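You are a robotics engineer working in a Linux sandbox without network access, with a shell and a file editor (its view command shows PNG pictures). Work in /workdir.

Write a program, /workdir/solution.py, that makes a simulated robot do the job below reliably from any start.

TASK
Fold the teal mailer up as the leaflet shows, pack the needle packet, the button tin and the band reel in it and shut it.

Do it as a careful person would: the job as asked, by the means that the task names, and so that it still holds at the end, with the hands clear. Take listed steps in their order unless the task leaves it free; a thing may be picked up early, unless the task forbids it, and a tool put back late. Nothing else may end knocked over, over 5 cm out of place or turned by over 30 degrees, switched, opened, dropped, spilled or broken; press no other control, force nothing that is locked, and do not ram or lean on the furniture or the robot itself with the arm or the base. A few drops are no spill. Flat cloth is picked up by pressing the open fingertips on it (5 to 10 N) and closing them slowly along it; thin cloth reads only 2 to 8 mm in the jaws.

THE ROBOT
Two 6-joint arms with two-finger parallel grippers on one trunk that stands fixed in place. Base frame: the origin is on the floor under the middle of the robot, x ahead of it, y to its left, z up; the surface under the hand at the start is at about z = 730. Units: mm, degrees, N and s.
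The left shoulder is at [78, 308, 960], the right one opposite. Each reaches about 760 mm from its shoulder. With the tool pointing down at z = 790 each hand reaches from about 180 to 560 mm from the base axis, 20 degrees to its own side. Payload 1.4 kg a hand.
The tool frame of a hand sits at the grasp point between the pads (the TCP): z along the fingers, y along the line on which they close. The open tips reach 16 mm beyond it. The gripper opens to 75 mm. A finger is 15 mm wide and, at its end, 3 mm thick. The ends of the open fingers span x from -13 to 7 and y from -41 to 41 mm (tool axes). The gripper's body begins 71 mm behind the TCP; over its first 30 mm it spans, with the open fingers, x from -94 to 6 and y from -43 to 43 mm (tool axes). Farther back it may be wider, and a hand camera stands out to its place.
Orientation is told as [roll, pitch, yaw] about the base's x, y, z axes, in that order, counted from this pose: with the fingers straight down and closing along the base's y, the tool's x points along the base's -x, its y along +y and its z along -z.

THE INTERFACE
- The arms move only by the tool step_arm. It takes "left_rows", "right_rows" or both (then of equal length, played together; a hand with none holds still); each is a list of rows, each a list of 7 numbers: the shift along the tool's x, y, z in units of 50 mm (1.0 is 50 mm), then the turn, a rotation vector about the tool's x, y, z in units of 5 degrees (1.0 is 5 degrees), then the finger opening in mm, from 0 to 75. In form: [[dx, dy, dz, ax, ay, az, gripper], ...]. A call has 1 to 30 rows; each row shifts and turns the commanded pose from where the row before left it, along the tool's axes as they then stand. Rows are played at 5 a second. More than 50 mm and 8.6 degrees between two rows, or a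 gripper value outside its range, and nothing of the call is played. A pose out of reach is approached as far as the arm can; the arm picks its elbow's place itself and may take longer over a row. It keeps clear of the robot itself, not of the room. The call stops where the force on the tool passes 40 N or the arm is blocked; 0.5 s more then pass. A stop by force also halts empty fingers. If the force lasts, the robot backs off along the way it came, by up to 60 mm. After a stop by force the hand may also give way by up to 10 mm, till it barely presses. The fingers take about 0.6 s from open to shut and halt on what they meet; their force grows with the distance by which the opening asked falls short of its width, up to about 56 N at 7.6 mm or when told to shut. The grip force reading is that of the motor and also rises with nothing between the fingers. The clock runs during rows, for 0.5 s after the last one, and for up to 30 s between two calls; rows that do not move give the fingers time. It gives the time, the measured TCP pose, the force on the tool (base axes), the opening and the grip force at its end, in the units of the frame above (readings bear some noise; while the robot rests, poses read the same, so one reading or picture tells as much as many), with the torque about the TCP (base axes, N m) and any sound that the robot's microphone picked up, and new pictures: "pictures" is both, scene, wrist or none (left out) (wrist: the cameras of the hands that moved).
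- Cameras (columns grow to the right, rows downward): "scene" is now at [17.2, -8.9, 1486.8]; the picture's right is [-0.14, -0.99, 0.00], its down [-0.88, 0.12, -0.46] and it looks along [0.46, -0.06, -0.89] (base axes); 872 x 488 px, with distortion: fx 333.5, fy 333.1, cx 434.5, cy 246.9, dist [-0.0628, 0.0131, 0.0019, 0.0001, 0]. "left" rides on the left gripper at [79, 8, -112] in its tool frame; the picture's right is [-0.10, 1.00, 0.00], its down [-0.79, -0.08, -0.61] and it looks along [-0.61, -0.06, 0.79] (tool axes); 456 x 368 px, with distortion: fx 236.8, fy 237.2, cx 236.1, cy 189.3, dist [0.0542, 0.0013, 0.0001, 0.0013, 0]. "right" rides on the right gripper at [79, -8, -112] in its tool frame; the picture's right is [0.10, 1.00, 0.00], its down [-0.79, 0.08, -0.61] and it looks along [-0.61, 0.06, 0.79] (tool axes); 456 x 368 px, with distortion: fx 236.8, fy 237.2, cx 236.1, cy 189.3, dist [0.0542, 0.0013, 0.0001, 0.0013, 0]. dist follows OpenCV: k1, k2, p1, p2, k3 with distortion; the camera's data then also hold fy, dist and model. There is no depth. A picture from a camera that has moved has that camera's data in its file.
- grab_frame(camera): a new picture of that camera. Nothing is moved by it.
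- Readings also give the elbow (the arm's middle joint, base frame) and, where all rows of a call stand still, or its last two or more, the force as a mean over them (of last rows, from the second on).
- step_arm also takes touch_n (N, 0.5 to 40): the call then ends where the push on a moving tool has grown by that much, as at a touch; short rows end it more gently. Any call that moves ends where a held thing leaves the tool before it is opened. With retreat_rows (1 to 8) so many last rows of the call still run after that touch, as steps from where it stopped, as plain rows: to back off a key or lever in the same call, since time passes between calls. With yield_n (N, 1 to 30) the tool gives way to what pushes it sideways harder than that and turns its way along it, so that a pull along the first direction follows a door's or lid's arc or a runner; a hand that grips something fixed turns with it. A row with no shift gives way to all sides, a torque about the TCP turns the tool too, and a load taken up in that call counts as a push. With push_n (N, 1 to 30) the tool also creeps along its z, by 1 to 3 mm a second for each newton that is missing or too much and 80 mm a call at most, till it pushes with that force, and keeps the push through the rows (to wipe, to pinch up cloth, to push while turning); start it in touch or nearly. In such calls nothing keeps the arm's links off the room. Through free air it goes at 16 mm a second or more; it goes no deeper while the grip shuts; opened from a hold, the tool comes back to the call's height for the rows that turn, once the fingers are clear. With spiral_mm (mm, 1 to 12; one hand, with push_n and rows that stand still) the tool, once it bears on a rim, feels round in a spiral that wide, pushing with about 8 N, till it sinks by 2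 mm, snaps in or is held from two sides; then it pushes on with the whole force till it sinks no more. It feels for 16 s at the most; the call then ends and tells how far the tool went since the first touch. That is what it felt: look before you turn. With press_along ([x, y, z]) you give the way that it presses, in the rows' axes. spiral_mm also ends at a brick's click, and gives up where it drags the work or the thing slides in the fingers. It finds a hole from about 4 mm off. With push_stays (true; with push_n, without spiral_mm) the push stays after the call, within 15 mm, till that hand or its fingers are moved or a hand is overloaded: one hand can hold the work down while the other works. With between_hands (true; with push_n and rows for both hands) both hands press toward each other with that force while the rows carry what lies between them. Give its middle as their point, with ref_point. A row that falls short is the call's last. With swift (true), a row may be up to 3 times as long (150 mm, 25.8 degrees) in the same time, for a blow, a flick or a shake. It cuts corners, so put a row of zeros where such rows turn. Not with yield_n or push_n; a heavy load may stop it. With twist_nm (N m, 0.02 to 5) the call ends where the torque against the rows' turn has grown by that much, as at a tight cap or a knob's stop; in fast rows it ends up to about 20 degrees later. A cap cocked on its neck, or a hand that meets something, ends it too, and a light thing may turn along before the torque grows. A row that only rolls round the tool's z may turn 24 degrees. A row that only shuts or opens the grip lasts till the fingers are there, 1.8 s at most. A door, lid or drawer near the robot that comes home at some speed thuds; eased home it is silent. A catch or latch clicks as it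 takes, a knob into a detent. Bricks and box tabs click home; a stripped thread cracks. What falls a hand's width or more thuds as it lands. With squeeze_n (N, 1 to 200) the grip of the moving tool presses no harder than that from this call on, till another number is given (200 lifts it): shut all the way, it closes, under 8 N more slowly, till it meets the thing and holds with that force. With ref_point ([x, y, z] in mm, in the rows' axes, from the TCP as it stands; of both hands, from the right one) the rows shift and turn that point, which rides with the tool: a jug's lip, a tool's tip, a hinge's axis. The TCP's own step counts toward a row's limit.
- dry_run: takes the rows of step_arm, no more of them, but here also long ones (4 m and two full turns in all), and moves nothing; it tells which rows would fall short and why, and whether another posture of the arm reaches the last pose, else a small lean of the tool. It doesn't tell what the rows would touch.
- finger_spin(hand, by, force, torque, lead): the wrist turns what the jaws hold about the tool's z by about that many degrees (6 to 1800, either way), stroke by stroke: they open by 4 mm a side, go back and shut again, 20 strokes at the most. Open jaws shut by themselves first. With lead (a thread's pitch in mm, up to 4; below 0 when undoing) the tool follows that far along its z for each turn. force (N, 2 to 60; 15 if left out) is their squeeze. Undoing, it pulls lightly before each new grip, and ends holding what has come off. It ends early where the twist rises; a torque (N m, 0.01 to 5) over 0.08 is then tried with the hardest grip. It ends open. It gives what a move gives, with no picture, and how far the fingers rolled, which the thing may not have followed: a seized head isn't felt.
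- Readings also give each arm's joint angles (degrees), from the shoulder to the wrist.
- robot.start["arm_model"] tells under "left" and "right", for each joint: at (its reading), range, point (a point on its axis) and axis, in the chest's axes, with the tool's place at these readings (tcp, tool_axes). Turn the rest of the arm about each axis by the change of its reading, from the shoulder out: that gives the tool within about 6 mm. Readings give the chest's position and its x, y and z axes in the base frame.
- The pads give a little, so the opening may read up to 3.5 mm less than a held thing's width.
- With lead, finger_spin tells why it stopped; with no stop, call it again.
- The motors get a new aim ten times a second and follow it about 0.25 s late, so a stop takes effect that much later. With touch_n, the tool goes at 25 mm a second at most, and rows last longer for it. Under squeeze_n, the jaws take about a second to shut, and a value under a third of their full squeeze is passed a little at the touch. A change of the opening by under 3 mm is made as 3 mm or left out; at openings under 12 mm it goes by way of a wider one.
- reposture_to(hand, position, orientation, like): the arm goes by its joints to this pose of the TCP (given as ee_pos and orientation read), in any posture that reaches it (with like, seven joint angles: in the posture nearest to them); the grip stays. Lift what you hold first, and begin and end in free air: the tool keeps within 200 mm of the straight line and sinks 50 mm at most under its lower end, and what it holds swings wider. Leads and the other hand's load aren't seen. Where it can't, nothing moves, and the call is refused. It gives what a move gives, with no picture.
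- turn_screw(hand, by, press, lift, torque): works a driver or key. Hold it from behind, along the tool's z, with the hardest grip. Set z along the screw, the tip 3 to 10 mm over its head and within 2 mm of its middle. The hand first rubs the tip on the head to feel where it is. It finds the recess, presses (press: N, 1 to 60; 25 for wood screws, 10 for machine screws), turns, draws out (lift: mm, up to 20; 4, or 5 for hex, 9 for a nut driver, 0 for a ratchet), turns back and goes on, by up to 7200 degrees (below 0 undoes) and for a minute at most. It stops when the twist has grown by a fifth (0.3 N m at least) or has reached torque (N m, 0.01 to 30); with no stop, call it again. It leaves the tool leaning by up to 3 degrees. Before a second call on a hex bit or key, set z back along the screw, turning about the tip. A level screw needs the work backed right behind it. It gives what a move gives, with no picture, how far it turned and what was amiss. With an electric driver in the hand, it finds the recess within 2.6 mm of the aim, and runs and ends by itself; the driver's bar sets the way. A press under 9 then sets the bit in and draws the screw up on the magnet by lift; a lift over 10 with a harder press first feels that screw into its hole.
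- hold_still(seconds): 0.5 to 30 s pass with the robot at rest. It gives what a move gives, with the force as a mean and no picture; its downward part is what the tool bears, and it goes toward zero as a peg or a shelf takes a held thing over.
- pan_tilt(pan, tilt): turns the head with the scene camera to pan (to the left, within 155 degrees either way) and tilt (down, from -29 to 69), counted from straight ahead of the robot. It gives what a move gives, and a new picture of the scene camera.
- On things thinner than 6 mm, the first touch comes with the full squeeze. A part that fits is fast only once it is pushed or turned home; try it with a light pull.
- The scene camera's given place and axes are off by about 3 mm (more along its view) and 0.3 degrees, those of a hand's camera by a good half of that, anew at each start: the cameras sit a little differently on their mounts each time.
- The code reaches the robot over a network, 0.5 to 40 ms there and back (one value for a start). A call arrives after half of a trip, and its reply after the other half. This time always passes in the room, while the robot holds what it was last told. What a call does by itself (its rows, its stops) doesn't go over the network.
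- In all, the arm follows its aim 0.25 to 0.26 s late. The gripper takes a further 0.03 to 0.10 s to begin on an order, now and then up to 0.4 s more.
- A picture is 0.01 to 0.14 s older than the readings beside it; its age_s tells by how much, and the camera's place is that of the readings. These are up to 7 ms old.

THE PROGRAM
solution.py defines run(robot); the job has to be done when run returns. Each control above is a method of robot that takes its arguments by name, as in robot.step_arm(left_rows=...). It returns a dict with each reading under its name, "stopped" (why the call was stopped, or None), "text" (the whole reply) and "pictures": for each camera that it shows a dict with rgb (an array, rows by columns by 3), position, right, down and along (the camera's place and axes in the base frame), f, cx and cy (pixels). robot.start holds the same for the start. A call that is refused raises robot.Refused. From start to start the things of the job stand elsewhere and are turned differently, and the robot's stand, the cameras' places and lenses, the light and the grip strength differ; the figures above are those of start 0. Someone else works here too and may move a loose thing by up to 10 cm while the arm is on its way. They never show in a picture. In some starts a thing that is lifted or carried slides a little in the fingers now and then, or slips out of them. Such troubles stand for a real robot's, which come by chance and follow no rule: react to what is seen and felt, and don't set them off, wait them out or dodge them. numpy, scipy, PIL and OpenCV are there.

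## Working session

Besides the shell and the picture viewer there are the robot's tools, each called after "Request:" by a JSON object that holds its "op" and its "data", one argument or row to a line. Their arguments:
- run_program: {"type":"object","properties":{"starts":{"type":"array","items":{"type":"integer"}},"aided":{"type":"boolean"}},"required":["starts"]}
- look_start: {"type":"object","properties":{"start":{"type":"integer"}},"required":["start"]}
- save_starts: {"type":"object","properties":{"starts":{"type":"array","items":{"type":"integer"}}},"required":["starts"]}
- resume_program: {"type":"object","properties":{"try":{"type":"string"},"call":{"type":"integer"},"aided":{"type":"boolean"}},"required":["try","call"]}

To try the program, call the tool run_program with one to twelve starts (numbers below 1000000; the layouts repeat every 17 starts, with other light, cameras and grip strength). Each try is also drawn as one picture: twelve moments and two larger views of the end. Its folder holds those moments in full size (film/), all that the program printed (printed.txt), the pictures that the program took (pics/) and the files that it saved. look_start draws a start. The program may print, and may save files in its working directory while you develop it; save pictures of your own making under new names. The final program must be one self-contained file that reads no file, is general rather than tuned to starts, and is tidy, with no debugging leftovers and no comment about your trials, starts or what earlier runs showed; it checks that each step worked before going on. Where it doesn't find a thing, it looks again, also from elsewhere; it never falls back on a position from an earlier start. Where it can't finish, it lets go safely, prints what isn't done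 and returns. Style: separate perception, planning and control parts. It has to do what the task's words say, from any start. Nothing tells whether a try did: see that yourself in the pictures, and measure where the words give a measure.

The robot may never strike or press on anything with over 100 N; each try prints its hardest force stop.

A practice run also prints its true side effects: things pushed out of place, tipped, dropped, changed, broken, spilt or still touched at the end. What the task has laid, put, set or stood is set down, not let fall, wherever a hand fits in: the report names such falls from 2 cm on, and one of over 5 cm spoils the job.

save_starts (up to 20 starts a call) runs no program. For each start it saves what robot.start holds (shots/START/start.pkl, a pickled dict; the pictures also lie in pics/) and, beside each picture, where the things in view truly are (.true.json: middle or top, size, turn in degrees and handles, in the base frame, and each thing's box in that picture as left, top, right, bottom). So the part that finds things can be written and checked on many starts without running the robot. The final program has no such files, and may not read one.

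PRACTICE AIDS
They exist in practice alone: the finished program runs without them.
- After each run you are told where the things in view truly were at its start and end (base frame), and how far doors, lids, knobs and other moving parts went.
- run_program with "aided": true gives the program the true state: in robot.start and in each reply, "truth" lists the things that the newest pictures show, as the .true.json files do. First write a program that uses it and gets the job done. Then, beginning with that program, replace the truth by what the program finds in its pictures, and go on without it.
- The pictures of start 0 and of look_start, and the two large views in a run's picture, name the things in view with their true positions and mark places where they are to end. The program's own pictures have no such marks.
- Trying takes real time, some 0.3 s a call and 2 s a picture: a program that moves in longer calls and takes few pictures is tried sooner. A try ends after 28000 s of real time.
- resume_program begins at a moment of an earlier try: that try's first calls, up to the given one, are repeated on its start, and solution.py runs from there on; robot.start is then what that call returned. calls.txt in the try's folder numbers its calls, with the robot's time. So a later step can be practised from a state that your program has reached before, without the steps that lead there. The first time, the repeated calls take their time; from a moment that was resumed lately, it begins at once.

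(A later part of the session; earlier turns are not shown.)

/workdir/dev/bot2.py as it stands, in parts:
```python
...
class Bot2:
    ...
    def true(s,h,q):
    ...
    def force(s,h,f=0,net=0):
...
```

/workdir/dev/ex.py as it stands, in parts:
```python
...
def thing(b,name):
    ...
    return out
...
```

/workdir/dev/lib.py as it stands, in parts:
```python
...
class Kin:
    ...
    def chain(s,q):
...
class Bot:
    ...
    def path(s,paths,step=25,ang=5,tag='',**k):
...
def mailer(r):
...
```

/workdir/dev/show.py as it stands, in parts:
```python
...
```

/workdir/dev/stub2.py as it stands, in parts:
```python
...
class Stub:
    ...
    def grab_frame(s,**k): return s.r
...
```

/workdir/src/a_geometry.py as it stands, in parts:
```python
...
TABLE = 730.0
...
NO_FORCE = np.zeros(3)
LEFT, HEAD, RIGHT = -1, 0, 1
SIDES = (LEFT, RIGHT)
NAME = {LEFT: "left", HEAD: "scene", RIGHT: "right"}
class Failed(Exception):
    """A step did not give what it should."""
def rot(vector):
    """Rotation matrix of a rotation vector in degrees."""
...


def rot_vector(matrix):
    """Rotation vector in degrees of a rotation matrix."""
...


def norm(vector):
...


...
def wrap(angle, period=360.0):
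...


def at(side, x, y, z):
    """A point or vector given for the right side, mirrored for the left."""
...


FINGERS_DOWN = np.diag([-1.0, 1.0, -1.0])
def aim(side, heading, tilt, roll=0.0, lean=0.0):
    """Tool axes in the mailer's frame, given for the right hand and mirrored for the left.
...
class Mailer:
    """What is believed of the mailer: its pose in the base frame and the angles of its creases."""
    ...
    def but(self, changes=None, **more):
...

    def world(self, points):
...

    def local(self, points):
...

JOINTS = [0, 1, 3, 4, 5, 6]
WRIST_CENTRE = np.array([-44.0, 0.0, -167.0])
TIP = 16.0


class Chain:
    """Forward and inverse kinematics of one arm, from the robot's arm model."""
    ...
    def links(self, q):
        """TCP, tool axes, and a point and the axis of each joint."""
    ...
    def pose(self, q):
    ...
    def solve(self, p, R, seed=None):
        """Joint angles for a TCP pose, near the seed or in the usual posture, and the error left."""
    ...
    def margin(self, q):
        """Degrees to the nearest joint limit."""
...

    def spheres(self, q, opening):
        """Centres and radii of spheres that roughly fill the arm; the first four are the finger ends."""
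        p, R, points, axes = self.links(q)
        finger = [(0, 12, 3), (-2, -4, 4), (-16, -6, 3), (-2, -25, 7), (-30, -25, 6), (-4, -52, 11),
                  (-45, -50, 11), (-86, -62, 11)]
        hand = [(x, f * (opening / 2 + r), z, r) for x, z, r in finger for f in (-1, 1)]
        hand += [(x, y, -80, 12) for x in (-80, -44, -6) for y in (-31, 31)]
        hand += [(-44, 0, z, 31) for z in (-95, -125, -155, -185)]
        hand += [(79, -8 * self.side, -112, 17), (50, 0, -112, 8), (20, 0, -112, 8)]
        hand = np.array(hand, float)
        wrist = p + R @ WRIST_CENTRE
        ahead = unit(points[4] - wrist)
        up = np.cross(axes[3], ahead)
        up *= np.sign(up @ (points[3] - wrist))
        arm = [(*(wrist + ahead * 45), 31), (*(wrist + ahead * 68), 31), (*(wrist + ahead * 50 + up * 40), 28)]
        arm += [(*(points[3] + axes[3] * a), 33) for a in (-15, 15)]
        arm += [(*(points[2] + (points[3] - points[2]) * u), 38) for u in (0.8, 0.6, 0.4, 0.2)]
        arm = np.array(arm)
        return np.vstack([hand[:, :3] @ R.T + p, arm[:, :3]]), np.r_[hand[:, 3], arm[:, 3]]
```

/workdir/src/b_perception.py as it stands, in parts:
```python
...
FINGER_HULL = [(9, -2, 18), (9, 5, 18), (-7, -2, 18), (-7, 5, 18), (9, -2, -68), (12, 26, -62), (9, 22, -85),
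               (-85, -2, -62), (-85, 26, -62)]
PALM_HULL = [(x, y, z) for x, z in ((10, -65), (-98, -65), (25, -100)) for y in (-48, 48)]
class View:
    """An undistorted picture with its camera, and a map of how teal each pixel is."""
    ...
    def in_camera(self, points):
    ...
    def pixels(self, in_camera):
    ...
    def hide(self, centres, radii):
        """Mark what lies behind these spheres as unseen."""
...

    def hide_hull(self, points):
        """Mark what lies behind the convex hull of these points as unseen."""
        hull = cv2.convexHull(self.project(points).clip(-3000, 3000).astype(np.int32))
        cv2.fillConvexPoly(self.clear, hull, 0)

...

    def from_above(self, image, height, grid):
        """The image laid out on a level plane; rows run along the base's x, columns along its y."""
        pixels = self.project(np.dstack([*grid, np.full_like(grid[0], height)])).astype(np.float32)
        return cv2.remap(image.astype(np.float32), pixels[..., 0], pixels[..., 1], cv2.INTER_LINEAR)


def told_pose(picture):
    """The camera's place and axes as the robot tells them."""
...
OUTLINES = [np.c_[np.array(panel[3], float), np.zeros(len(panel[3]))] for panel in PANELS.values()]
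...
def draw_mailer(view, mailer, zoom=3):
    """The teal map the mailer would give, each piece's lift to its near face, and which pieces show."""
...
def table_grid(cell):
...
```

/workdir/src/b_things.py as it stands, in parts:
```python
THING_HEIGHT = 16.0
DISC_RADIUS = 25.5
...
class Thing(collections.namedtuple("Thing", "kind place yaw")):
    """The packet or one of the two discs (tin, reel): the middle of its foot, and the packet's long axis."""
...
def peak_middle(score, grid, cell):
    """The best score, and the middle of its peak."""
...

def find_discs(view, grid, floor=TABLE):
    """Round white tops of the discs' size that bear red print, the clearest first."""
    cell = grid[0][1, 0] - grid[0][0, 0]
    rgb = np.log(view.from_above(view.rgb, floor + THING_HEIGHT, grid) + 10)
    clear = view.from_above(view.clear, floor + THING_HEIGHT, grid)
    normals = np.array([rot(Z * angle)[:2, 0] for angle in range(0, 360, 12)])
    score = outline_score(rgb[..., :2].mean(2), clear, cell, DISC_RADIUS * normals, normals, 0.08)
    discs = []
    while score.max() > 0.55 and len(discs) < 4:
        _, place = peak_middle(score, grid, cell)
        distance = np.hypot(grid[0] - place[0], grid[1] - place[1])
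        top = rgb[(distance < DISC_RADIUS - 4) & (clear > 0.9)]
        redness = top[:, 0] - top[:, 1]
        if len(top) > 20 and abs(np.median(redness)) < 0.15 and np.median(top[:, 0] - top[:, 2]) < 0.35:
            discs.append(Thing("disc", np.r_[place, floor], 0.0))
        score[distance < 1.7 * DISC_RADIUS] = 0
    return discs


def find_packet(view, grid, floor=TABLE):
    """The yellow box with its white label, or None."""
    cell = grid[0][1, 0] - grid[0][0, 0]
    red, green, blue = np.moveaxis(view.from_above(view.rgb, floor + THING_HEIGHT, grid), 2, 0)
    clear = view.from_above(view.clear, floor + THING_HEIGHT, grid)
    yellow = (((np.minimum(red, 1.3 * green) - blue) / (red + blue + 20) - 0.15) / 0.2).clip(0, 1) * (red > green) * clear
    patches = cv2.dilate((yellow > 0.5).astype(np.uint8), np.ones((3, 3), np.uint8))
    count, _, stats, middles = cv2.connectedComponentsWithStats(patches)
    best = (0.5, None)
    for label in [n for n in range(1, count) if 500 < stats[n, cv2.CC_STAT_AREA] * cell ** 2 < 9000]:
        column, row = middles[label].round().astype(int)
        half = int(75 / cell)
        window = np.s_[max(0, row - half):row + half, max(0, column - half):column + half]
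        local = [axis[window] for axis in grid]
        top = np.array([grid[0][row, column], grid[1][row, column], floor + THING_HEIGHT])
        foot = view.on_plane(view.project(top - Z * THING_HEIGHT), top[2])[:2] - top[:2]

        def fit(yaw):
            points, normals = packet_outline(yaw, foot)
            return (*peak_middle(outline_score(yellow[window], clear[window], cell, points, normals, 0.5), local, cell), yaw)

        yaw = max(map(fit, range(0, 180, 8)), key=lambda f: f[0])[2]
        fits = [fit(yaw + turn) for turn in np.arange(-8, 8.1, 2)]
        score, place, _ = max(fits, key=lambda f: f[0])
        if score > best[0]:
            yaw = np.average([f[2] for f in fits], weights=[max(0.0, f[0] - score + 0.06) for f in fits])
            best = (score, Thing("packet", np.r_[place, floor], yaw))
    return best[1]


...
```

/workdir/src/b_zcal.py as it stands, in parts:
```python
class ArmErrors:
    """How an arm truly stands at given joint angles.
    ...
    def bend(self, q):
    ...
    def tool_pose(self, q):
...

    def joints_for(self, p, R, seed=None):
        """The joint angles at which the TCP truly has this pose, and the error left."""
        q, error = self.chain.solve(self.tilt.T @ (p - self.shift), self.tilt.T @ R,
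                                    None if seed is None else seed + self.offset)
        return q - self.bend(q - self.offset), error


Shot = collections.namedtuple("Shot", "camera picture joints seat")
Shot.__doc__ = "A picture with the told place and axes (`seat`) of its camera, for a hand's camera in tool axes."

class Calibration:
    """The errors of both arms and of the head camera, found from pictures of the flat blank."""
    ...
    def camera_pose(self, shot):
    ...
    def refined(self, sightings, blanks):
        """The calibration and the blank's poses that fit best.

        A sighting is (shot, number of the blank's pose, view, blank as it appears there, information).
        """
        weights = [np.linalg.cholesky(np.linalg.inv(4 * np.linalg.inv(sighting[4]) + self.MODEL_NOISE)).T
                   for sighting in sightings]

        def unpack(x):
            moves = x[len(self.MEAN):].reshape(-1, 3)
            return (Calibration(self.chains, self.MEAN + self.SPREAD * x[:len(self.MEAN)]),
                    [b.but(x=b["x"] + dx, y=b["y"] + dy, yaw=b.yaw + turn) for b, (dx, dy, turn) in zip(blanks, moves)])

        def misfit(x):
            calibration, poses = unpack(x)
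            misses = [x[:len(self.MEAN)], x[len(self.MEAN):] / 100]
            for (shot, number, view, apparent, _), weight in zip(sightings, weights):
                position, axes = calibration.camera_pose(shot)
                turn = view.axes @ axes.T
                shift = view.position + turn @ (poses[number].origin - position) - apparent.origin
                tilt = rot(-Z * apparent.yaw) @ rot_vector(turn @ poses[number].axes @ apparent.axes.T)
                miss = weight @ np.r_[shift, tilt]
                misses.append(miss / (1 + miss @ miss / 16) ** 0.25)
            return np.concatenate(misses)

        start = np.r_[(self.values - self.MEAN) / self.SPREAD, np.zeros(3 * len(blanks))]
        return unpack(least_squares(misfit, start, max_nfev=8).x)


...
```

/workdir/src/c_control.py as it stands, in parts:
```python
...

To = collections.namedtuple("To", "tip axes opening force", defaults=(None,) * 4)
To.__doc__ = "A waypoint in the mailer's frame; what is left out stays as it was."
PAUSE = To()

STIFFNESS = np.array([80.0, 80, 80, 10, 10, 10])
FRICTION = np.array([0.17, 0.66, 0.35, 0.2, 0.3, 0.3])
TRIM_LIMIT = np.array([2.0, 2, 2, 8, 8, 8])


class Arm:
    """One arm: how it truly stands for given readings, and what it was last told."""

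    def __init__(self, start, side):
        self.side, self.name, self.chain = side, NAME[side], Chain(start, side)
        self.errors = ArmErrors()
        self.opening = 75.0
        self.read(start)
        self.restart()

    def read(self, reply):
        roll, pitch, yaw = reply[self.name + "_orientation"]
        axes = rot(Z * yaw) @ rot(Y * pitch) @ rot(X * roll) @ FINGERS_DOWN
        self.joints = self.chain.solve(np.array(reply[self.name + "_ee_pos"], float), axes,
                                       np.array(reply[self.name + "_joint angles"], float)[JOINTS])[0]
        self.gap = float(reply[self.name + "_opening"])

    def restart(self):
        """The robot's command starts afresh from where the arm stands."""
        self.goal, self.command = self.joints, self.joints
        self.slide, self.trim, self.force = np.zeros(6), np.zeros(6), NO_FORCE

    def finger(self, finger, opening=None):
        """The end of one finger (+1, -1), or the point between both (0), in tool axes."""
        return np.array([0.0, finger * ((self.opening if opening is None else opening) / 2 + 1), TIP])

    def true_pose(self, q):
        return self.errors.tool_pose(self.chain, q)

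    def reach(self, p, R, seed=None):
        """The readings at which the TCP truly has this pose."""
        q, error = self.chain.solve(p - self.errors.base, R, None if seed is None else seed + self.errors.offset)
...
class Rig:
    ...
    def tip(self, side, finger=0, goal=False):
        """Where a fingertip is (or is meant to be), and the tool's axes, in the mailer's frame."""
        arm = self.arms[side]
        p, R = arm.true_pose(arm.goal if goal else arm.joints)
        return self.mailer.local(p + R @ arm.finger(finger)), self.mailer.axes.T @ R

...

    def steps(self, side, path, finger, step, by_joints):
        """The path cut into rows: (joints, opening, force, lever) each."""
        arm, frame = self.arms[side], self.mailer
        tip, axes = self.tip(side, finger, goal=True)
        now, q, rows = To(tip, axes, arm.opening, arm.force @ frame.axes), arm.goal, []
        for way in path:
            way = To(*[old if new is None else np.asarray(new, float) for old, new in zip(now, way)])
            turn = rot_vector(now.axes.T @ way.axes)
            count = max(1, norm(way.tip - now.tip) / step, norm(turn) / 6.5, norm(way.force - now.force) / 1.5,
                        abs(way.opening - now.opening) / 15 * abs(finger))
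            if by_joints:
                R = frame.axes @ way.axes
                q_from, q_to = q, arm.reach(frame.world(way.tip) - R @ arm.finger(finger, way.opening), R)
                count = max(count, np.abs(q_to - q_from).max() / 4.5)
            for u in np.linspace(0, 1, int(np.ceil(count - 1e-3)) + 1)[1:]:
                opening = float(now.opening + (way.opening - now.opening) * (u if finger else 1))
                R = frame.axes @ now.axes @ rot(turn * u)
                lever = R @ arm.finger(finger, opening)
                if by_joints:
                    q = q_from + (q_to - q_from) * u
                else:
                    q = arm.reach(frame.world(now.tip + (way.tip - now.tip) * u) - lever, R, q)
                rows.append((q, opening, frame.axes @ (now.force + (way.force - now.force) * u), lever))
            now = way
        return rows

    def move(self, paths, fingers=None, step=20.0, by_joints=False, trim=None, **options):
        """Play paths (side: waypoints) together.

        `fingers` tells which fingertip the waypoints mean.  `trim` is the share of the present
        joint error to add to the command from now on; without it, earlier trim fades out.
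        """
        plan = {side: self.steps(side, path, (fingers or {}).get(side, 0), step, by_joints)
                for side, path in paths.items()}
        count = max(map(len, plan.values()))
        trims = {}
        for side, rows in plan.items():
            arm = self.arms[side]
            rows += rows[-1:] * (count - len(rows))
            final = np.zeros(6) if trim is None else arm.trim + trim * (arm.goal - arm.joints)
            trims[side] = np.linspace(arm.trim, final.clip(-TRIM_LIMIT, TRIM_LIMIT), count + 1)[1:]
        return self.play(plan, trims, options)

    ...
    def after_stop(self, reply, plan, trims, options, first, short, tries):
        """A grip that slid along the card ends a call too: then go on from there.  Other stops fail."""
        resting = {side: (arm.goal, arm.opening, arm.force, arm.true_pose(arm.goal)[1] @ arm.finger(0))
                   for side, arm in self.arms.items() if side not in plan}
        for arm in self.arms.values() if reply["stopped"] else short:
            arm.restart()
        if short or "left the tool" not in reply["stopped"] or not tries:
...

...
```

View /tmp/a.png

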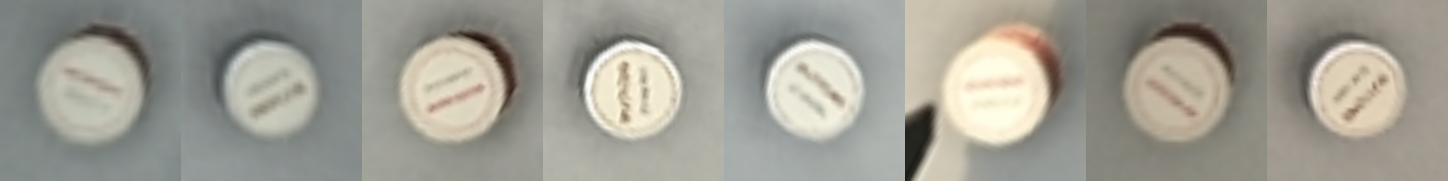

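```bash
cd /workdir; python3 - <<'E'
p='/workdir/src/b_things.py'; s=open(p).read()
a=s.index('    discs = []'); b=s.index('def find_packet')
s=s[:a]+'''    discs = []
    while score.max() > least:
        _, place = peak_middle(score, grid, cell)
        distance = np.hypot(grid[0] - place[0], grid[1] - place[1])
        red, green, blue = rgb[(distance < DISC_RADIUS - 4) & (clear > 0.9)].T
        if len(red) > 20:
            white = abs(np.median(red - green)) < 0.15 and np.median(red - blue) < 0.4
            bright = np.median(green) > np.percentile(rgb[..., 1][clear > 0.9], 30)
            printed = np.ptp(np.percentile(green, [8, 75])) > 0.05 and np.ptp(np.percentile(red - green, [20, 92])) > 0.018
            if white and bright and printed:
                discs.append(Thing("disc", np.r_[place, floor], 0.0))
        score[distance < 1.7 * DISC_RADIUS] = 0
    return discs


'''+s[b:]
s=s.replace('def find_discs(view, grid, floor=TABLE):','def find_discs(view, grid, floor=TABLE, least=0.72):').replace('that bear red print','that bear print')
s+='''

def leaflet_foot(view, blank):
    """How far ahead the leaflet stands: a little short of the nearest teal that is not the blank's."""
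    grid = table_grid(4.0)
    own = cv2.dilate(view.from_above(draw_mailer(view, blank, 1)[0], TABLE, grid), np.ones((9, 9), np.uint8))
    other = (view.from_above(view.teal * view.clear, TABLE, grid) > 0.6) & (own < 0.1) & (np.abs(grid[1]) < 350)
    other = cv2.erode(other.astype(np.uint8), np.ones((5, 5), np.uint8)) * (grid[0] > 520)
    return grid[0][other > 0].min(initial=900.0) - 25
'''
open(p,'w').write(s)

p='/workdir/src/b_perception.py'; s=open(p).read()
a=s.index('    def hide_hull'); b=s.index('    def from_above')
s=s[:a]+'''    def hide_gripper(self, p, R, opening):
        """Mark what lies behind the fingers and the palm of a gripper with this TCP pose as unseen."""
        fingers = [[(x, f * (opening / 2 + y), z) for x, y, z in FINGER_HULL] for f in (-1, 1)]
        for hull in (*fingers, PALM_HULL):
            corners = self.in_camera(np.array(hull) @ R.T + p)
            if corners[:, 2].min() > 5:
                cv2.fillConvexPoly(self.clear, cv2.convexHull(self.pixels(corners).clip(-3000, 3000).astype(np.int32)), 0)

'''+s[b:]
open(p,'w').write(s)

p='/workdir/src/c_control.py'; s=open(p).read()
a=s.index('To = collections'); b=s.index('    def steps(self')
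s=s[:a]+'''To = collections.namedtuple("To", "tip axes opening force", defaults=(None,) * 4)
To.__doc__ = "A waypoint: a fingertip's place, the tool's axes, the opening and the push.  What is left out stays."
PAUSE = To()

STIFFNESS = np.array([80.0, 80, 80, 10, 10, 10])    # N m per radian of each joint's servo
FRICTION = np.array([0.17, 0.66, 0.35, 0.2, 0.3, 0.3])    # degrees by which a moving motor trails
BACKLASH = np.array([0.13, 0, 0, 0, 0, 0])
FLEX = 0.08    # a link gives by this share of its servo's give
TRIM_LIMIT = np.array([2.0, 2, 2, 8, 8, 8])


class Arm:
    """One arm: where its joints stand, and what it was last told."""

    def __init__(self, start, side):
        self.side, self.name, self.chain = side, NAME[side], Chain(start, side)
        self.errors = ArmErrors(self.chain)
        self.opening = 75.0
        self.read(start)
        self.restart()

    def read(self, reply):
        roll, pitch, yaw = reply[self.name + "_orientation"]
        axes = rot(Z * yaw) @ rot(Y * pitch) @ rot(X * roll) @ FINGERS_DOWN
        self.motors = self.chain.solve(np.array(reply[self.name + "_ee_pos"], float), axes,
                                       np.array(reply[self.name + "_joint angles"], float)[JOINTS])[0]
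        self.gap = float(reply[self.name + "_opening"])

    def restart(self):
        """The robot's command starts afresh from where the arm stands."""
        self.goal, self.command = self.motors, self.motors
        self.slide, self.trim, self.force = np.zeros(6), np.zeros(6), NO_FORCE

    @property
    def give(self):
        """Degrees by which a load holds each motor off its command."""
        return self.command - self.motors - FRICTION * self.slide

    @property
    def joints(self):
        return self.motors - BACKLASH * self.slide - FLEX * self.give

    def finger(self, finger, opening=None):
        """The end of one finger (+1, -1), or the point between both (0), in tool axes."""
        return np.array([0.0, finger * ((self.opening if opening is None else opening) / 2 + 1), TIP])

    def reach(self, p, R, seed=None):
        """The joint angles at which the TCP truly has this pose."""
        q, error = self.errors.joints_for(p, R, seed)
        if error > 1 or self.chain.margin(q) < 1.5:
            raise Failed(f"the {self.name} hand cannot reach {np.round(p)}")
        return q

    def leverage(self, q, lever):
        """Joint torques in N m per newton at a point that lies `lever` from the TCP."""
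        p, _, points, axes = self.chain.links(q)
        return np.cross(axes, p + lever - points) / 1000

    def row(self, q, opening, force, lever):
        """The step_arm row that brings the soft joints to q while the point at `lever` exerts the force."""
        self.slide = np.clip(self.slide + (q - self.goal) / 0.15, -1, 1)
        give = (1 + FLEX) * np.degrees(self.leverage(q, lever) @ force / STIFFNESS)
        command = q + self.trim + (FRICTION + BACKLASH) * self.slide + give
        p, R = self.chain.pose(self.command)
        while True:
            p_next, R_next = self.chain.pose(command)
            shift, turn = R.T @ (p_next - p), rot_vector(R.T @ R_next)
            if norm(shift) < 49 and norm(turn) < 8.4:
                break
            command = self.command + 0.9 * (command - self.command)
        self.goal, self.command, self.opening, self.force = q, command, opening, force
        return [float(v) for v in (*(shift / 50), *(turn / 5), opening)]


class Rig:
    """Both arms and the cameras.  Waypoints count in the mailer's frame unless another is named."""

    def __init__(self, robot):
        self.robot = robot
        self.arms = {side: Arm(robot.start, side) for side in SIDES}
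        self.calibration = Calibration({side: arm.chain for side, arm in self.arms.items()})
        self.mailer = Mailer(x=400.0)

    def calibrate(self, calibration):
        self.calibration = calibration
        for side, arm in self.arms.items():
            arm.errors = calibration.arms[side]

    def view(self, camera=HEAD):
        """A new picture, with its camera's true pose and with the arms masked."""
        picture = self.robot.grab_frame(camera=NAME[camera])["pictures"][NAME[camera]]
        position, axes = told_pose(picture)
        if camera == HEAD:
            shot = Shot(HEAD, None, (position, axes))
        else:
            p, R = self.arms[camera].chain.pose(self.arms[camera].motors)
            shot = Shot(camera, self.arms[camera].joints, (R.T @ (position - p), R.T @ axes))
        view = View(picture, *self.calibration.camera_pose(shot))
        view.shot = shot
        for side, arm in self.arms.items():
            view.hide_gripper(*arm.errors.tool_pose(arm.joints), arm.gap)
            if side != camera:
                centres, radii = arm.errors.spheres(arm.joints, arm.gap)
                view.hide(centres[FINGER_SPHERES:], radii[FINGER_SPHERES:] + 7)
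        return view

    def tip(self, side, finger=0, goal=False, frame=None):
        """Where a fingertip is (or is meant to be), and the tool's axes."""
        arm, frame = self.arms[side], frame or self.mailer
        p, R = arm.errors.tool_pose(arm.goal if goal else arm.joints)
        return frame.local(p + R @ arm.finger(finger)), frame.axes.T @ R

    def push(self, side, finger=0):
        """The force that a fingertip exerts, from how far the motors trail their command."""
        arm = self.arms[side]
        leverage = arm.leverage(arm.joints, arm.errors.tool_pose(arm.joints)[1] @ arm.finger(finger))
        torque = np.radians(arm.give) * STIFFNESS
        weight = 1 / (np.radians(FRICTION + 0.15) * STIFFNESS)
        return np.linalg.lstsq(leverage * weight[:, None], torque * weight, rcond=None)[0] @ self.mailer.axes

'''+s[b:]
s=s.replace('def steps(self, side, path, finger, step, by_joints):','def steps(self, side, path, finger, frame, step, by_joints):').replace('''        arm, frame = self.arms[side], self.mailer
        tip, axes = self.tip(side, finger, goal=True)''','''        arm = self.arms[side]
        tip, axes = self.tip(side, finger, True, frame)''')
s=s.replace('def move(self, paths, fingers=None, step=20.0,','def move(self, paths, fingers=None, frame=None, step=20.0,').replace('(fingers or {}).get(side, 0), step, by_joints)','(fingers or {}).get(side, 0), frame or self.mailer, step, by_joints)')
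s=s.replace('arm.true_pose(arm.goal)[1]','arm.errors.tool_pose(arm.goal)[1]')
open(p,'w').write(s)

p='/workdir/src/b_zcal.py'; s=open(p).read()
s=s.replace('"camera picture joints seat")','"camera joints seat")').replace('"A picture with the told place and axes (`seat`) of its camera, for a hand\'s camera in tool axes."','"How a picture was taken: `seat` is the camera\'s told place and axes, for a hand\'s in tool axes."')
s=s.replace('''    def joints_for(''','''    def spheres(self, q, opening):
        centres, radii = self.chain.spheres(q + self.bend(q), opening)
        return centres @ self.tilt.T + self.shift, radii

    def joints_for(''')
s=s.replace('A sighting is (shot, number of the blank\'s pose, view, blank as it appears there, information).','A sighting is (number of the blank\'s pose, view, the blank as it appears there, information).').replace('sighting[4]','sighting[3]').replace('for (shot, number, view, apparent, _)','for (number, view, apparent, _)').replace('calibration.camera_pose(shot)','calibration.camera_pose(view.shot)')
open(p,'w').write(s)
p='/workdir/src/a_geometry.py'; s=open(p).read()
s=s.replace('TIP = 16.0\n','TIP = 16.0\nFINGER_SPHERES = 16\n').replace('; the first four are the finger ends.','; those of the fingers come first.')
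s=s.replace('''

JOINTS = [''','''

ROOM = Mailer(yaw=-90.0)    # a frame on the table's plane under the robot: X to the right, Y ahead

JOINTS = [''')
open(p,'w').write(s)
E
cat > src/d_planning.py <<'E'


# ----------------------------------------------------------------------------- planning

def home(side):
    return To(at(side, 400, 340, 230), aim(side, 0, 10), 75, NO_FORCE)


def radial(side, point):
    """Heading, in the room's frame, and distance of a base-frame point from this side's shoulder."""
    ahead, inward = point[0] - 60, 300 + side * point[1]
    return np.degrees(np.arctan2(inward, ahead)), np.hypot(ahead, inward)


def body_clearance(centres, radii):
    """Distance of an arm's spheres from the robot's own platform, shoulders and mast."""
    x, y, z = centres.T
    platform = np.hypot(np.maximum(x - 173, 0), np.maximum(z - 853, 0)) - radii
    shoulder = np.where(z < 1010, np.hypot(x - 60, np.abs(y) - 300) - radii - 60, np.inf)[:-4]
    return min(platform.min(), shoulder.min(), (np.hypot(x, y) - radii - 40).min())


def leaflet_clearance(centres, radii, foot):
    return (foot - 15 + 0.3 * (centres[:, 2] - TABLE) - centres[:, 0] - radii).min()


def posture(rig, side, way, frame=ROOM):
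    """The joint angles for a waypoint if the arm takes it with ease, else None."""
    arm, R = rig.arms[side], frame.axes @ way.axes
    try:
        q = arm.reach(frame.world(way.tip) - R[:, 2] * TIP, R)
    except Failed:
        return None
    easy = arm.chain.margin(q) > 8 and q[2] > 20 and body_clearance(*arm.errors.spheres(q, way.opening)) > 10
    return q if easy else None


def survey_poses(rig, side, foot, count, seed):
    """Poses from which the hand's camera sees the blank, in postures as unlike each other as may be."""
    arm, target, found = rig.arms[side], ROOM.local(rig.mailer.world([0, 50, 0])), []
    low, high = [-20, 0, -95, -70, -70, 210], [125, 62, 135, 70, 70, 330]
    for heading, tilt, roll, dx, dy, distance in np.random.default_rng(seed).uniform(low, high, (700, 6)):
        axes = aim(side, heading, tilt, roll)
        along = axes @ [-0.61, 0, 0.79]
        way = To(target + [dx, dy, 0] - along * distance + axes @ [-79, 0, 128], axes, 75)
        q = posture(rig, side, way) if along[2] < -0.5 and 45 < way.tip[2] < 210 else None
        if q is not None:
            centres, radii = arm.errors.spheres(q, 75)
            if (leaflet_clearance(centres, radii, foot) > 15 and (centres[:, 2] - radii).min() > TABLE + 40
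                    and (side * centres[:, 1]).max() < 170):
                found.append((q, way))
    scale, chosen = np.array([1.5, 1.5, 1, 1.5, 1.5, 0.5]), []
    for _ in range(min(count, len(found))):
        others = [q for q, _ in chosen] or [np.mean([q for q, _ in found], 0)]
        chosen.append(max(found, key=lambda option: min(norm((option[0] - q) * scale) for q in others)))
    return [way for _, way in sorted(chosen, key=lambda option: option[0][5])]


def between(a, b, share):
    """The mailer's pose on its way from a to b."""
    x, y, _ = a.origin + share * (b.origin - a.origin)
    return a.but(x=x, y=y, yaw=a.yaw + share * wrap(b.yaw - a.yaw))


def apart(a, b):
    """About how far the mailer's outer parts lie from each other in two poses."""
    return norm(a.origin - b.origin) + 2.5 * abs(wrap(a.yaw - b.yaw))


NEAREST_PRESS = 295.0    # nearer to the robot than this, the table may end
DRAG_POINTS = [(0, -90), (0, 0), (0, 85), (0, 245)] + [(side * x, y) for side in SIDES for x, y in
                                                        ((185, 0), (120, 0), (55, -85), (55, 85), (55, 180))]


def plan_drag(rig, goal, foot):
    """For each hand the flat point that it presses and its axes, to slide the blank to the goal; or None."""
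    poses = [between(rig.mailer, goal, share) for share in (0, 0.5, 1)]
    options = {side: [] for side in SIDES}
    for side, point, swing in itertools.product(SIDES, DRAG_POINTS, (0, 55, -40)):
        spots = [pose.world([*point, 3]) for pose in poses]
        heading, distance = radial(side, spots[1])
        axes = aim(side, heading + swing, np.interp(distance, [400, 620], [18, 45]))
        if min(spot[0] for spot in spots) < NEAREST_PRESS or (swing and distance > 480):
            continue
        joints = [posture(rig, side, To(ROOM.local(spot + Z * up), axes, 0))
                  for spot, up in zip(spots + spots[::2], (0, 0, 0, 50, 50))]
        if all(q is not None for q in joints):
            spheres = [rig.arms[side].errors.spheres(q, 0) for q in joints[:3]]
            if min(leaflet_clearance(*s, foot) for s in spheres) > 0:
                options[side].append((np.array([*point, 3.0]), axes, spheres, 0.4 * abs(swing) + 0.7 * max(0, distance - 420)))

    def merit(pair):
        (a, _, spheres_a, cost_a), (b, _, spheres_b, cost_b) = pair
        gap = min((np.linalg.norm(ca[:, None] - cb, axis=2) - ra[:, None] - rb).min()
                  for (ca, ra), (cb, rb) in zip(spheres_a, spheres_b))
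        return min(norm(a - b), 320) - cost_a - cost_b if gap > 30 and norm(a - b) > 140 else -np.inf

    best = max(itertools.product(*options.values()), key=merit, default=None)
    return None if best is None or merit(best) == -np.inf else {side: o[:2] for side, o in zip(SIDES, best)}


class Floor:
    """The part of the table that has to be free of things: a map of the distance from it."""

    CELL = 5.0

    def __init__(self, polygons):
        self.grid = table_grid(self.CELL)
        free = np.ones(self.grid[0].shape, np.uint8)
        for polygon in polygons:
            cv2.fillConvexPoly(free, self.cells(polygon)[:, ::-1].copy(), 0)
        self.distance = cv2.distanceTransform(free, cv2.DIST_L2, 5) * self.CELL

    def cells(self, points):
        return ((np.asarray(points)[..., :2] - [self.grid[0][0, 0], self.grid[1][0, 0]]) / self.CELL).round().astype(np.int32)

    def room(self, point):
        return self.distance[tuple(np.clip(self.cells(point), 0, np.array(self.distance.shape) - 1))]


def swept(mailer, goal):
    """Base-frame outlines of the flat blank on its way to the goal."""
    return [between(mailer, goal, share).world(outline) for share in np.linspace(0, 1, 12) for outline in OUTLINES]


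WORK_ZONE = [np.array([(150, -245), (640, -245), (640, 245), (150, 245)]),
             np.array([(385, -330), (480, -330), (480, 330), (385, 330)])]


def grasp_axes(thing, side, tilts):
    """Tool axes, in the room's frame, with which the jaws can take the thing, the easiest first."""
    heading, _ = radial(side, thing.place)
    if thing.kind == "packet":
        along = side * thing.yaw
        ways = [(heading + wrap(along - heading, 180) + turn, 0) for turn in (0, 180)]
    else:
        ways = [(heading + turn, 0) for turn in (0, 30, -30, 60, -60, 90)]
    return [(heading, tilt) for tilt in tilts for heading, _ in ways]


def grip_height(axes):
    """How high over its floor the fingers' end takes a thing."""
    return 3 + 6 * abs(axes[2, 0])


def can_handle(rig, side, place, axes, others):
    """Whether the open hand can go down to this place with these axes, clear of the other things."""
    joints = [posture(rig, side, To(ROOM.local(place) + Z * up, axes, 75)) for up in (5, 75)]
    if any(q is None for q in joints):
        return False
    centres, radii = rig.arms[side].errors.spheres(joints[0], 75)
    low = centres[:, 2] - radii < TABLE + THING_HEIGHT + 4
    return all((np.linalg.norm((centres - other.place)[low, :2], axis=1) - radii[low]).min() > other.radius
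               for other in others)


def plan_grasp(rig, thing, others, tilts, sides=SIDES):
    """The hand, heading and tilt with which to take the thing, or None."""
    for side in sorted(sides, key=lambda side: side * thing.place[1]):
        for heading, tilt in grasp_axes(thing, side, tilts):
            if can_handle(rig, side, thing.place, aim(side, heading, tilt), others):
                return side, heading, tilt
    return None


def plan_parking(rig, side, thing, tilt, others, floor):
    """A free place out of the way where this hand can set the thing down, and the heading for it; or None."""
    widest = max([330.0] + [-side * other.place[1] for other in (thing, *others) if abs(other.place[1]) < 430])
    places = [np.array([x, -side * y, TABLE]) for x in range(315, 570, 15) for y in np.arange(widest, 200, -15)]
    places = [p for p in places if floor.room(p) > thing.radius + 12
              and all(norm(p - other.place) > thing.radius + other.radius + 35 for other in others)]
    for place in sorted(places, key=lambda p: 0.15 * norm(p - thing.place) - min(floor.room(p), 65)):
        for swing in (0, 30):
            heading = radial(side, place)[0] + swing
            if can_handle(rig, side, place, aim(side, heading, tilt), others):
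                return place, heading
    return None
E
python3 - <<'E'
p='/workdir/src/d_planning.py'; s=open(p).read()
a=s.index('def grasp_axes'); b=s.index('def grip_height')
s=s[:a]+'''def grasp_headings(thing, side):
    """Headings in the room's frame with which the jaws can take the thing, the easiest first."""
    heading, _ = radial(side, thing.place)
    if thing.kind == "packet":
        heading += wrap(side * thing.yaw - heading, 180)
        return [heading, wrap(heading + 180)]
    return [heading + turn for turn in (0, 30, -30, 60, -60, 90)]


'''+s[b:]
s=s.replace('for heading, tilt in grasp_axes(thing, side, tilts):','for tilt, heading in itertools.product(tilts, grasp_headings(thing, side)):')
open(p,'w').write(s)
E
python3 dev/build.py; cat > /tmp/t.py <<'E'
import sys,pickle,time,json,glob; sys.path.insert(0,'/workdir/dev')
from show import *
np.set_printoptions(precision=0,suppress=True,linewidth=200)
class R_: pass
for st in range(17):
    S=pickle.load(open(f'/workdir/shots/{st}/start.pkl','rb')); pic=S['pictures']['scene']; v=View(pic,*told_pose(pic)); r=R_(); r.start=S; rig=Rig(r)
    T=json.load(open(glob.glob(f'/workdir/shots/{st}/**/*scene.true.json',recursive=True)[0])); T=T if isinstance(T,list) else T['things']; T={t['name']:t for t in T}
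    m=T['teal mailer']; m=rig.mailer=Mailer(x=m['centre'][0],y=m['centre'][1],yaw=m['yaw']); foot=leaflet_foot(v,m)
    s=1 if wrap(m.yaw+90)<0 else -1; goal=Mailer(x=np.clip(foot-285,310,340),y=-5*s,yaw=-90-30*s)
    things=[Thing('packet' if n[0]=='n' else 'disc',np.r_[T[n]['centre'][:2],730],T[n]['yaw']) for n in('needle packet','band reel','button tin') if n in T]
    out=[]; fl=Floor(swept(m,goal)+WORK_ZONE); fs=Floor(swept(m,goal))
    for i,t in enumerate(things):
        oth=things[:i]+things[i+1:]; g=plan_grasp(rig,t,oth,(10,20,33,45)); o=f'{t.kind[0]}{t.place[:2]} g{g and np.array(g)} p33 {t.kind=="packet" and plan_grasp(rig,t,oth,(33,)) is not None:d}'
        if fl.room(t.place)<t.radius+5:
            p=g and plan_parking(rig,g[0],t,g[2],oth,fl); o+=f' {"SW" if fs.room(t.place)<t.radius+5 else ""}->{p and p[0][:2]}'
            if p: things[i]=t._replace(place=p[0])
        out.append(o)
    print(st,'foot',round(foot),' | '.join(out))
    t0=time.time(); out=[len(survey_poses(rig,x,foot,8,0)) for x in SIDES]; t1=time.time()-t0
    while apart(rig.mailer,goal)>1:
        n=int(np.ceil(apart(rig.mailer,goal)/150)); g=between(rig.mailer,goal,1/n); p=plan_drag(rig,g,foot); out.append(p and [tuple(int(c) for c in x[0][:2]) for x in p.values()]); rig.mailer=g
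    print('     ',out,round(t1,1),round(time.time()-t0-t1,1))
E
python3 /tmp/t.py
```

```text
0 foot 695 p[ 279. -385.] g[   1. -105.   10.] p33 1 | d[ 420. -286.] g[ 1.  2. 10.] p33 0 ->[ 555. -310.] | d[325. 289.] g[-1.  2. 10.] p33 0
      [8, 8, [(-185, 0), (55, 180)]] 1.1 0.2
1 foot 707 p[ 430. -194.] g[ 1. 24. 10.] p33 1 SW->[ 555. -315.] | d[ 370. -304.] g[ 1. -1. 10.] p33 0 ->[ 315. -315.] | d[486. 353.] g[-1. -7. 10.] p33 0 ->[540. 353.]
      [8, 8, [(0, 245), (0, -90)], [(-55, 180), (185, 0)]] 1.2 0.5
2 foot 703 p[ 525. -409.] g[ 1. 55. 10.] p33 1 | d[ 338. -358.] g[  1. -12.  10.] p33 0 | d[419. 280.] g[-1.  3. 10.] p33 0 ->[315. 315.]
      [8, 8, [(-55, 180), (185, 0)]] 1.0 0.3
3 foot 659 p[ 554. -309.] g[  1. -90.  10.] p33 1 | d[ 426. -190.] g[ 1. 17. 10.] p33 0 SW->[ 315. -315.] | d[416. 369.] g[ -1. -11.  10.] p33 0
      [8, 8, [(-55, 180), (185, 0)]] 1.3 0.3
4 foot 631 p[ 533. -307.] g[  1. -76.  10.] p33 1 | d[ 325. -375.] g[  1. -16.  10.] p33 0 | d[312. 326.] g[-1. -6. 10.] p33 0
      [8, 8, [(-185, 0), (55, 180)]] 1.0 0.2
5 foot 719 p[ 602. -167.] g[  1. -35.  33.] p33 1 ->[ 555. -315.] | d[ 289. -284.] g[ 1. 34. 10.] p33 0 | d[417. 273.] g[-1.  4. 10.] p33 0 ->[315. 315.]
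      [8, 8, [(-55, 180), (185, 0)]] 1.2 0.2
6 foot 763 p[ 560. -476.] g[ 1.  9. 20.] p33 1 | d[ 397. -455.] g[  1. -25.  10.] p33 0 | d[403. 163.] g[-1. 22. 10.] p33 0 SW->[315. 315.]
      [8, 8, [(-185, 0), (120, 0)], [(-185, 0), (55, 180)]] 2.2 0.6
7 foot 855 p[ 411. -442.] g[  1. -73.  10.] p33 1 | d[ 273. -414.] g[  1. -58.  10.] p33 0 | d[241. 167.] g[  1. 159.  33.] p33 0 ->[ 540. -414.]
      [8, 8, [(-55, -85), (55, 180)], [(-185, 0), (55, 180)]] 2.0 0.6
8 foot 599 p[ 429. -424.] g[  1. -40.  10.] p33 1 | d[ 437. -317.] g[ 1. -3. 10.] p33 0 ->[ 525. -379.] | d[415. 138.] g[-1. 25. 10.] p33 0 SW->[315. 315.]
      [8, 8, [(-55, 180), (185, 0)], [(-55, 180), (185, 0)]] 1.0 0.5
9 foot 635 p[ 507. -400.] g[ 1. 28. 10.] p33 1 | d[ 295. -276.] g[ 1. 36. 10.] p33 0 ->[ 315. -310.] | d[268. 185.] g[-1. 59. 10.] p33 0 SW->[315. 315.]
      [8, 8, [(-55, 180), (55, -85)], [(-55, 180), (185, 0)]] 1.1 0.5
10 foot 827 p[ 458. -315.] g[ 1.  7. 10.] p33 1 ->[ 555. -315.] | d[ 359. -248.] g[ 1. 10. 10.] p33 0 ->[ 315. -315.] | d[353. 334.] g[-1. -7. 10.] p33 0
      [8, 8, [(0, -90), (0, 245)], [(0, -90), (0, 245)], [(-185, 0), (55, 180)]] 1.4 0.8
11 foot 747 p[ 610. -362.] g[  1. -73.  33.] p33 1 | d[ 348. -476.] g[  1. -31.  10.] p33 0 | d[549. 304.] g[-1. -0. 10.] p33 0
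      [8, 8, [(-185, 0), (185, 0)], [(-55, 180), (185, 0)]] 1.9 0.6
12 foot 875 p[ 230. -369.] gNone p33 0 | d[ 386. -449.] g[  1. -25.  10.] p33 0 | d[272. 168.] g[-1. 62. 10.] p33 0 ->[315. 315.]
      [8, 8, [(-185, 0), (55, 180)]] 1.1 0.2
13 foot 763 p[ 558. -371.] g[  1. -16.  10.] p33 1 | d[ 352. -365.] g[  1. -13.  10.] p33 0 | d[549. 211.] g[-1. 10. 10.] p33 0 SW->[555. 315.]
      [8, 8, [(-185, 0), (185, 0)], [(-55, 180), (185, 0)]] 1.6 0.6
14 foot 695 p[ 395. -305.] g[  1. -67.  10.] p33 1 ->[ 315. -315.] | d[ 483. -226.] g[ 1. 10. 10.] p33 0 SW->[ 555. -315.] | d[302. 300.] g[-1.  0. 10.] p33 0
      [8, 8, [(-185, 0), (55, 85)]] 1.1 0.2
15 foot 755 p[ 361. -102.] g[ 1. 97. 10.] p33 1 SW->[ 315. -315.] | d[ 380. -220.] g[ 1. 14. 10.] p33 0 SW->[ 555. -315.] | d[385. 377.] g[ -1. -13.  10.] p33 0
      [8, 8, [(-55, 180), (0, -90)], [(-55, 180), (185, 0)]] 1.8 0.6
16 foot 719 p[ 546. -286.] g[ 1. 44. 10.] p33 1 ->[ 555. -315.] | d[ 366. -197.] g[ 1. 19. 10.] p33 0 SW->[ 315. -315.] | d[342. 334.] g[-1. -7. 10.] p33 0
      [8, 8, [(0, 245), (-55, -85)], [(-55, 180), (185, 0)]] 1.7 0.6
```

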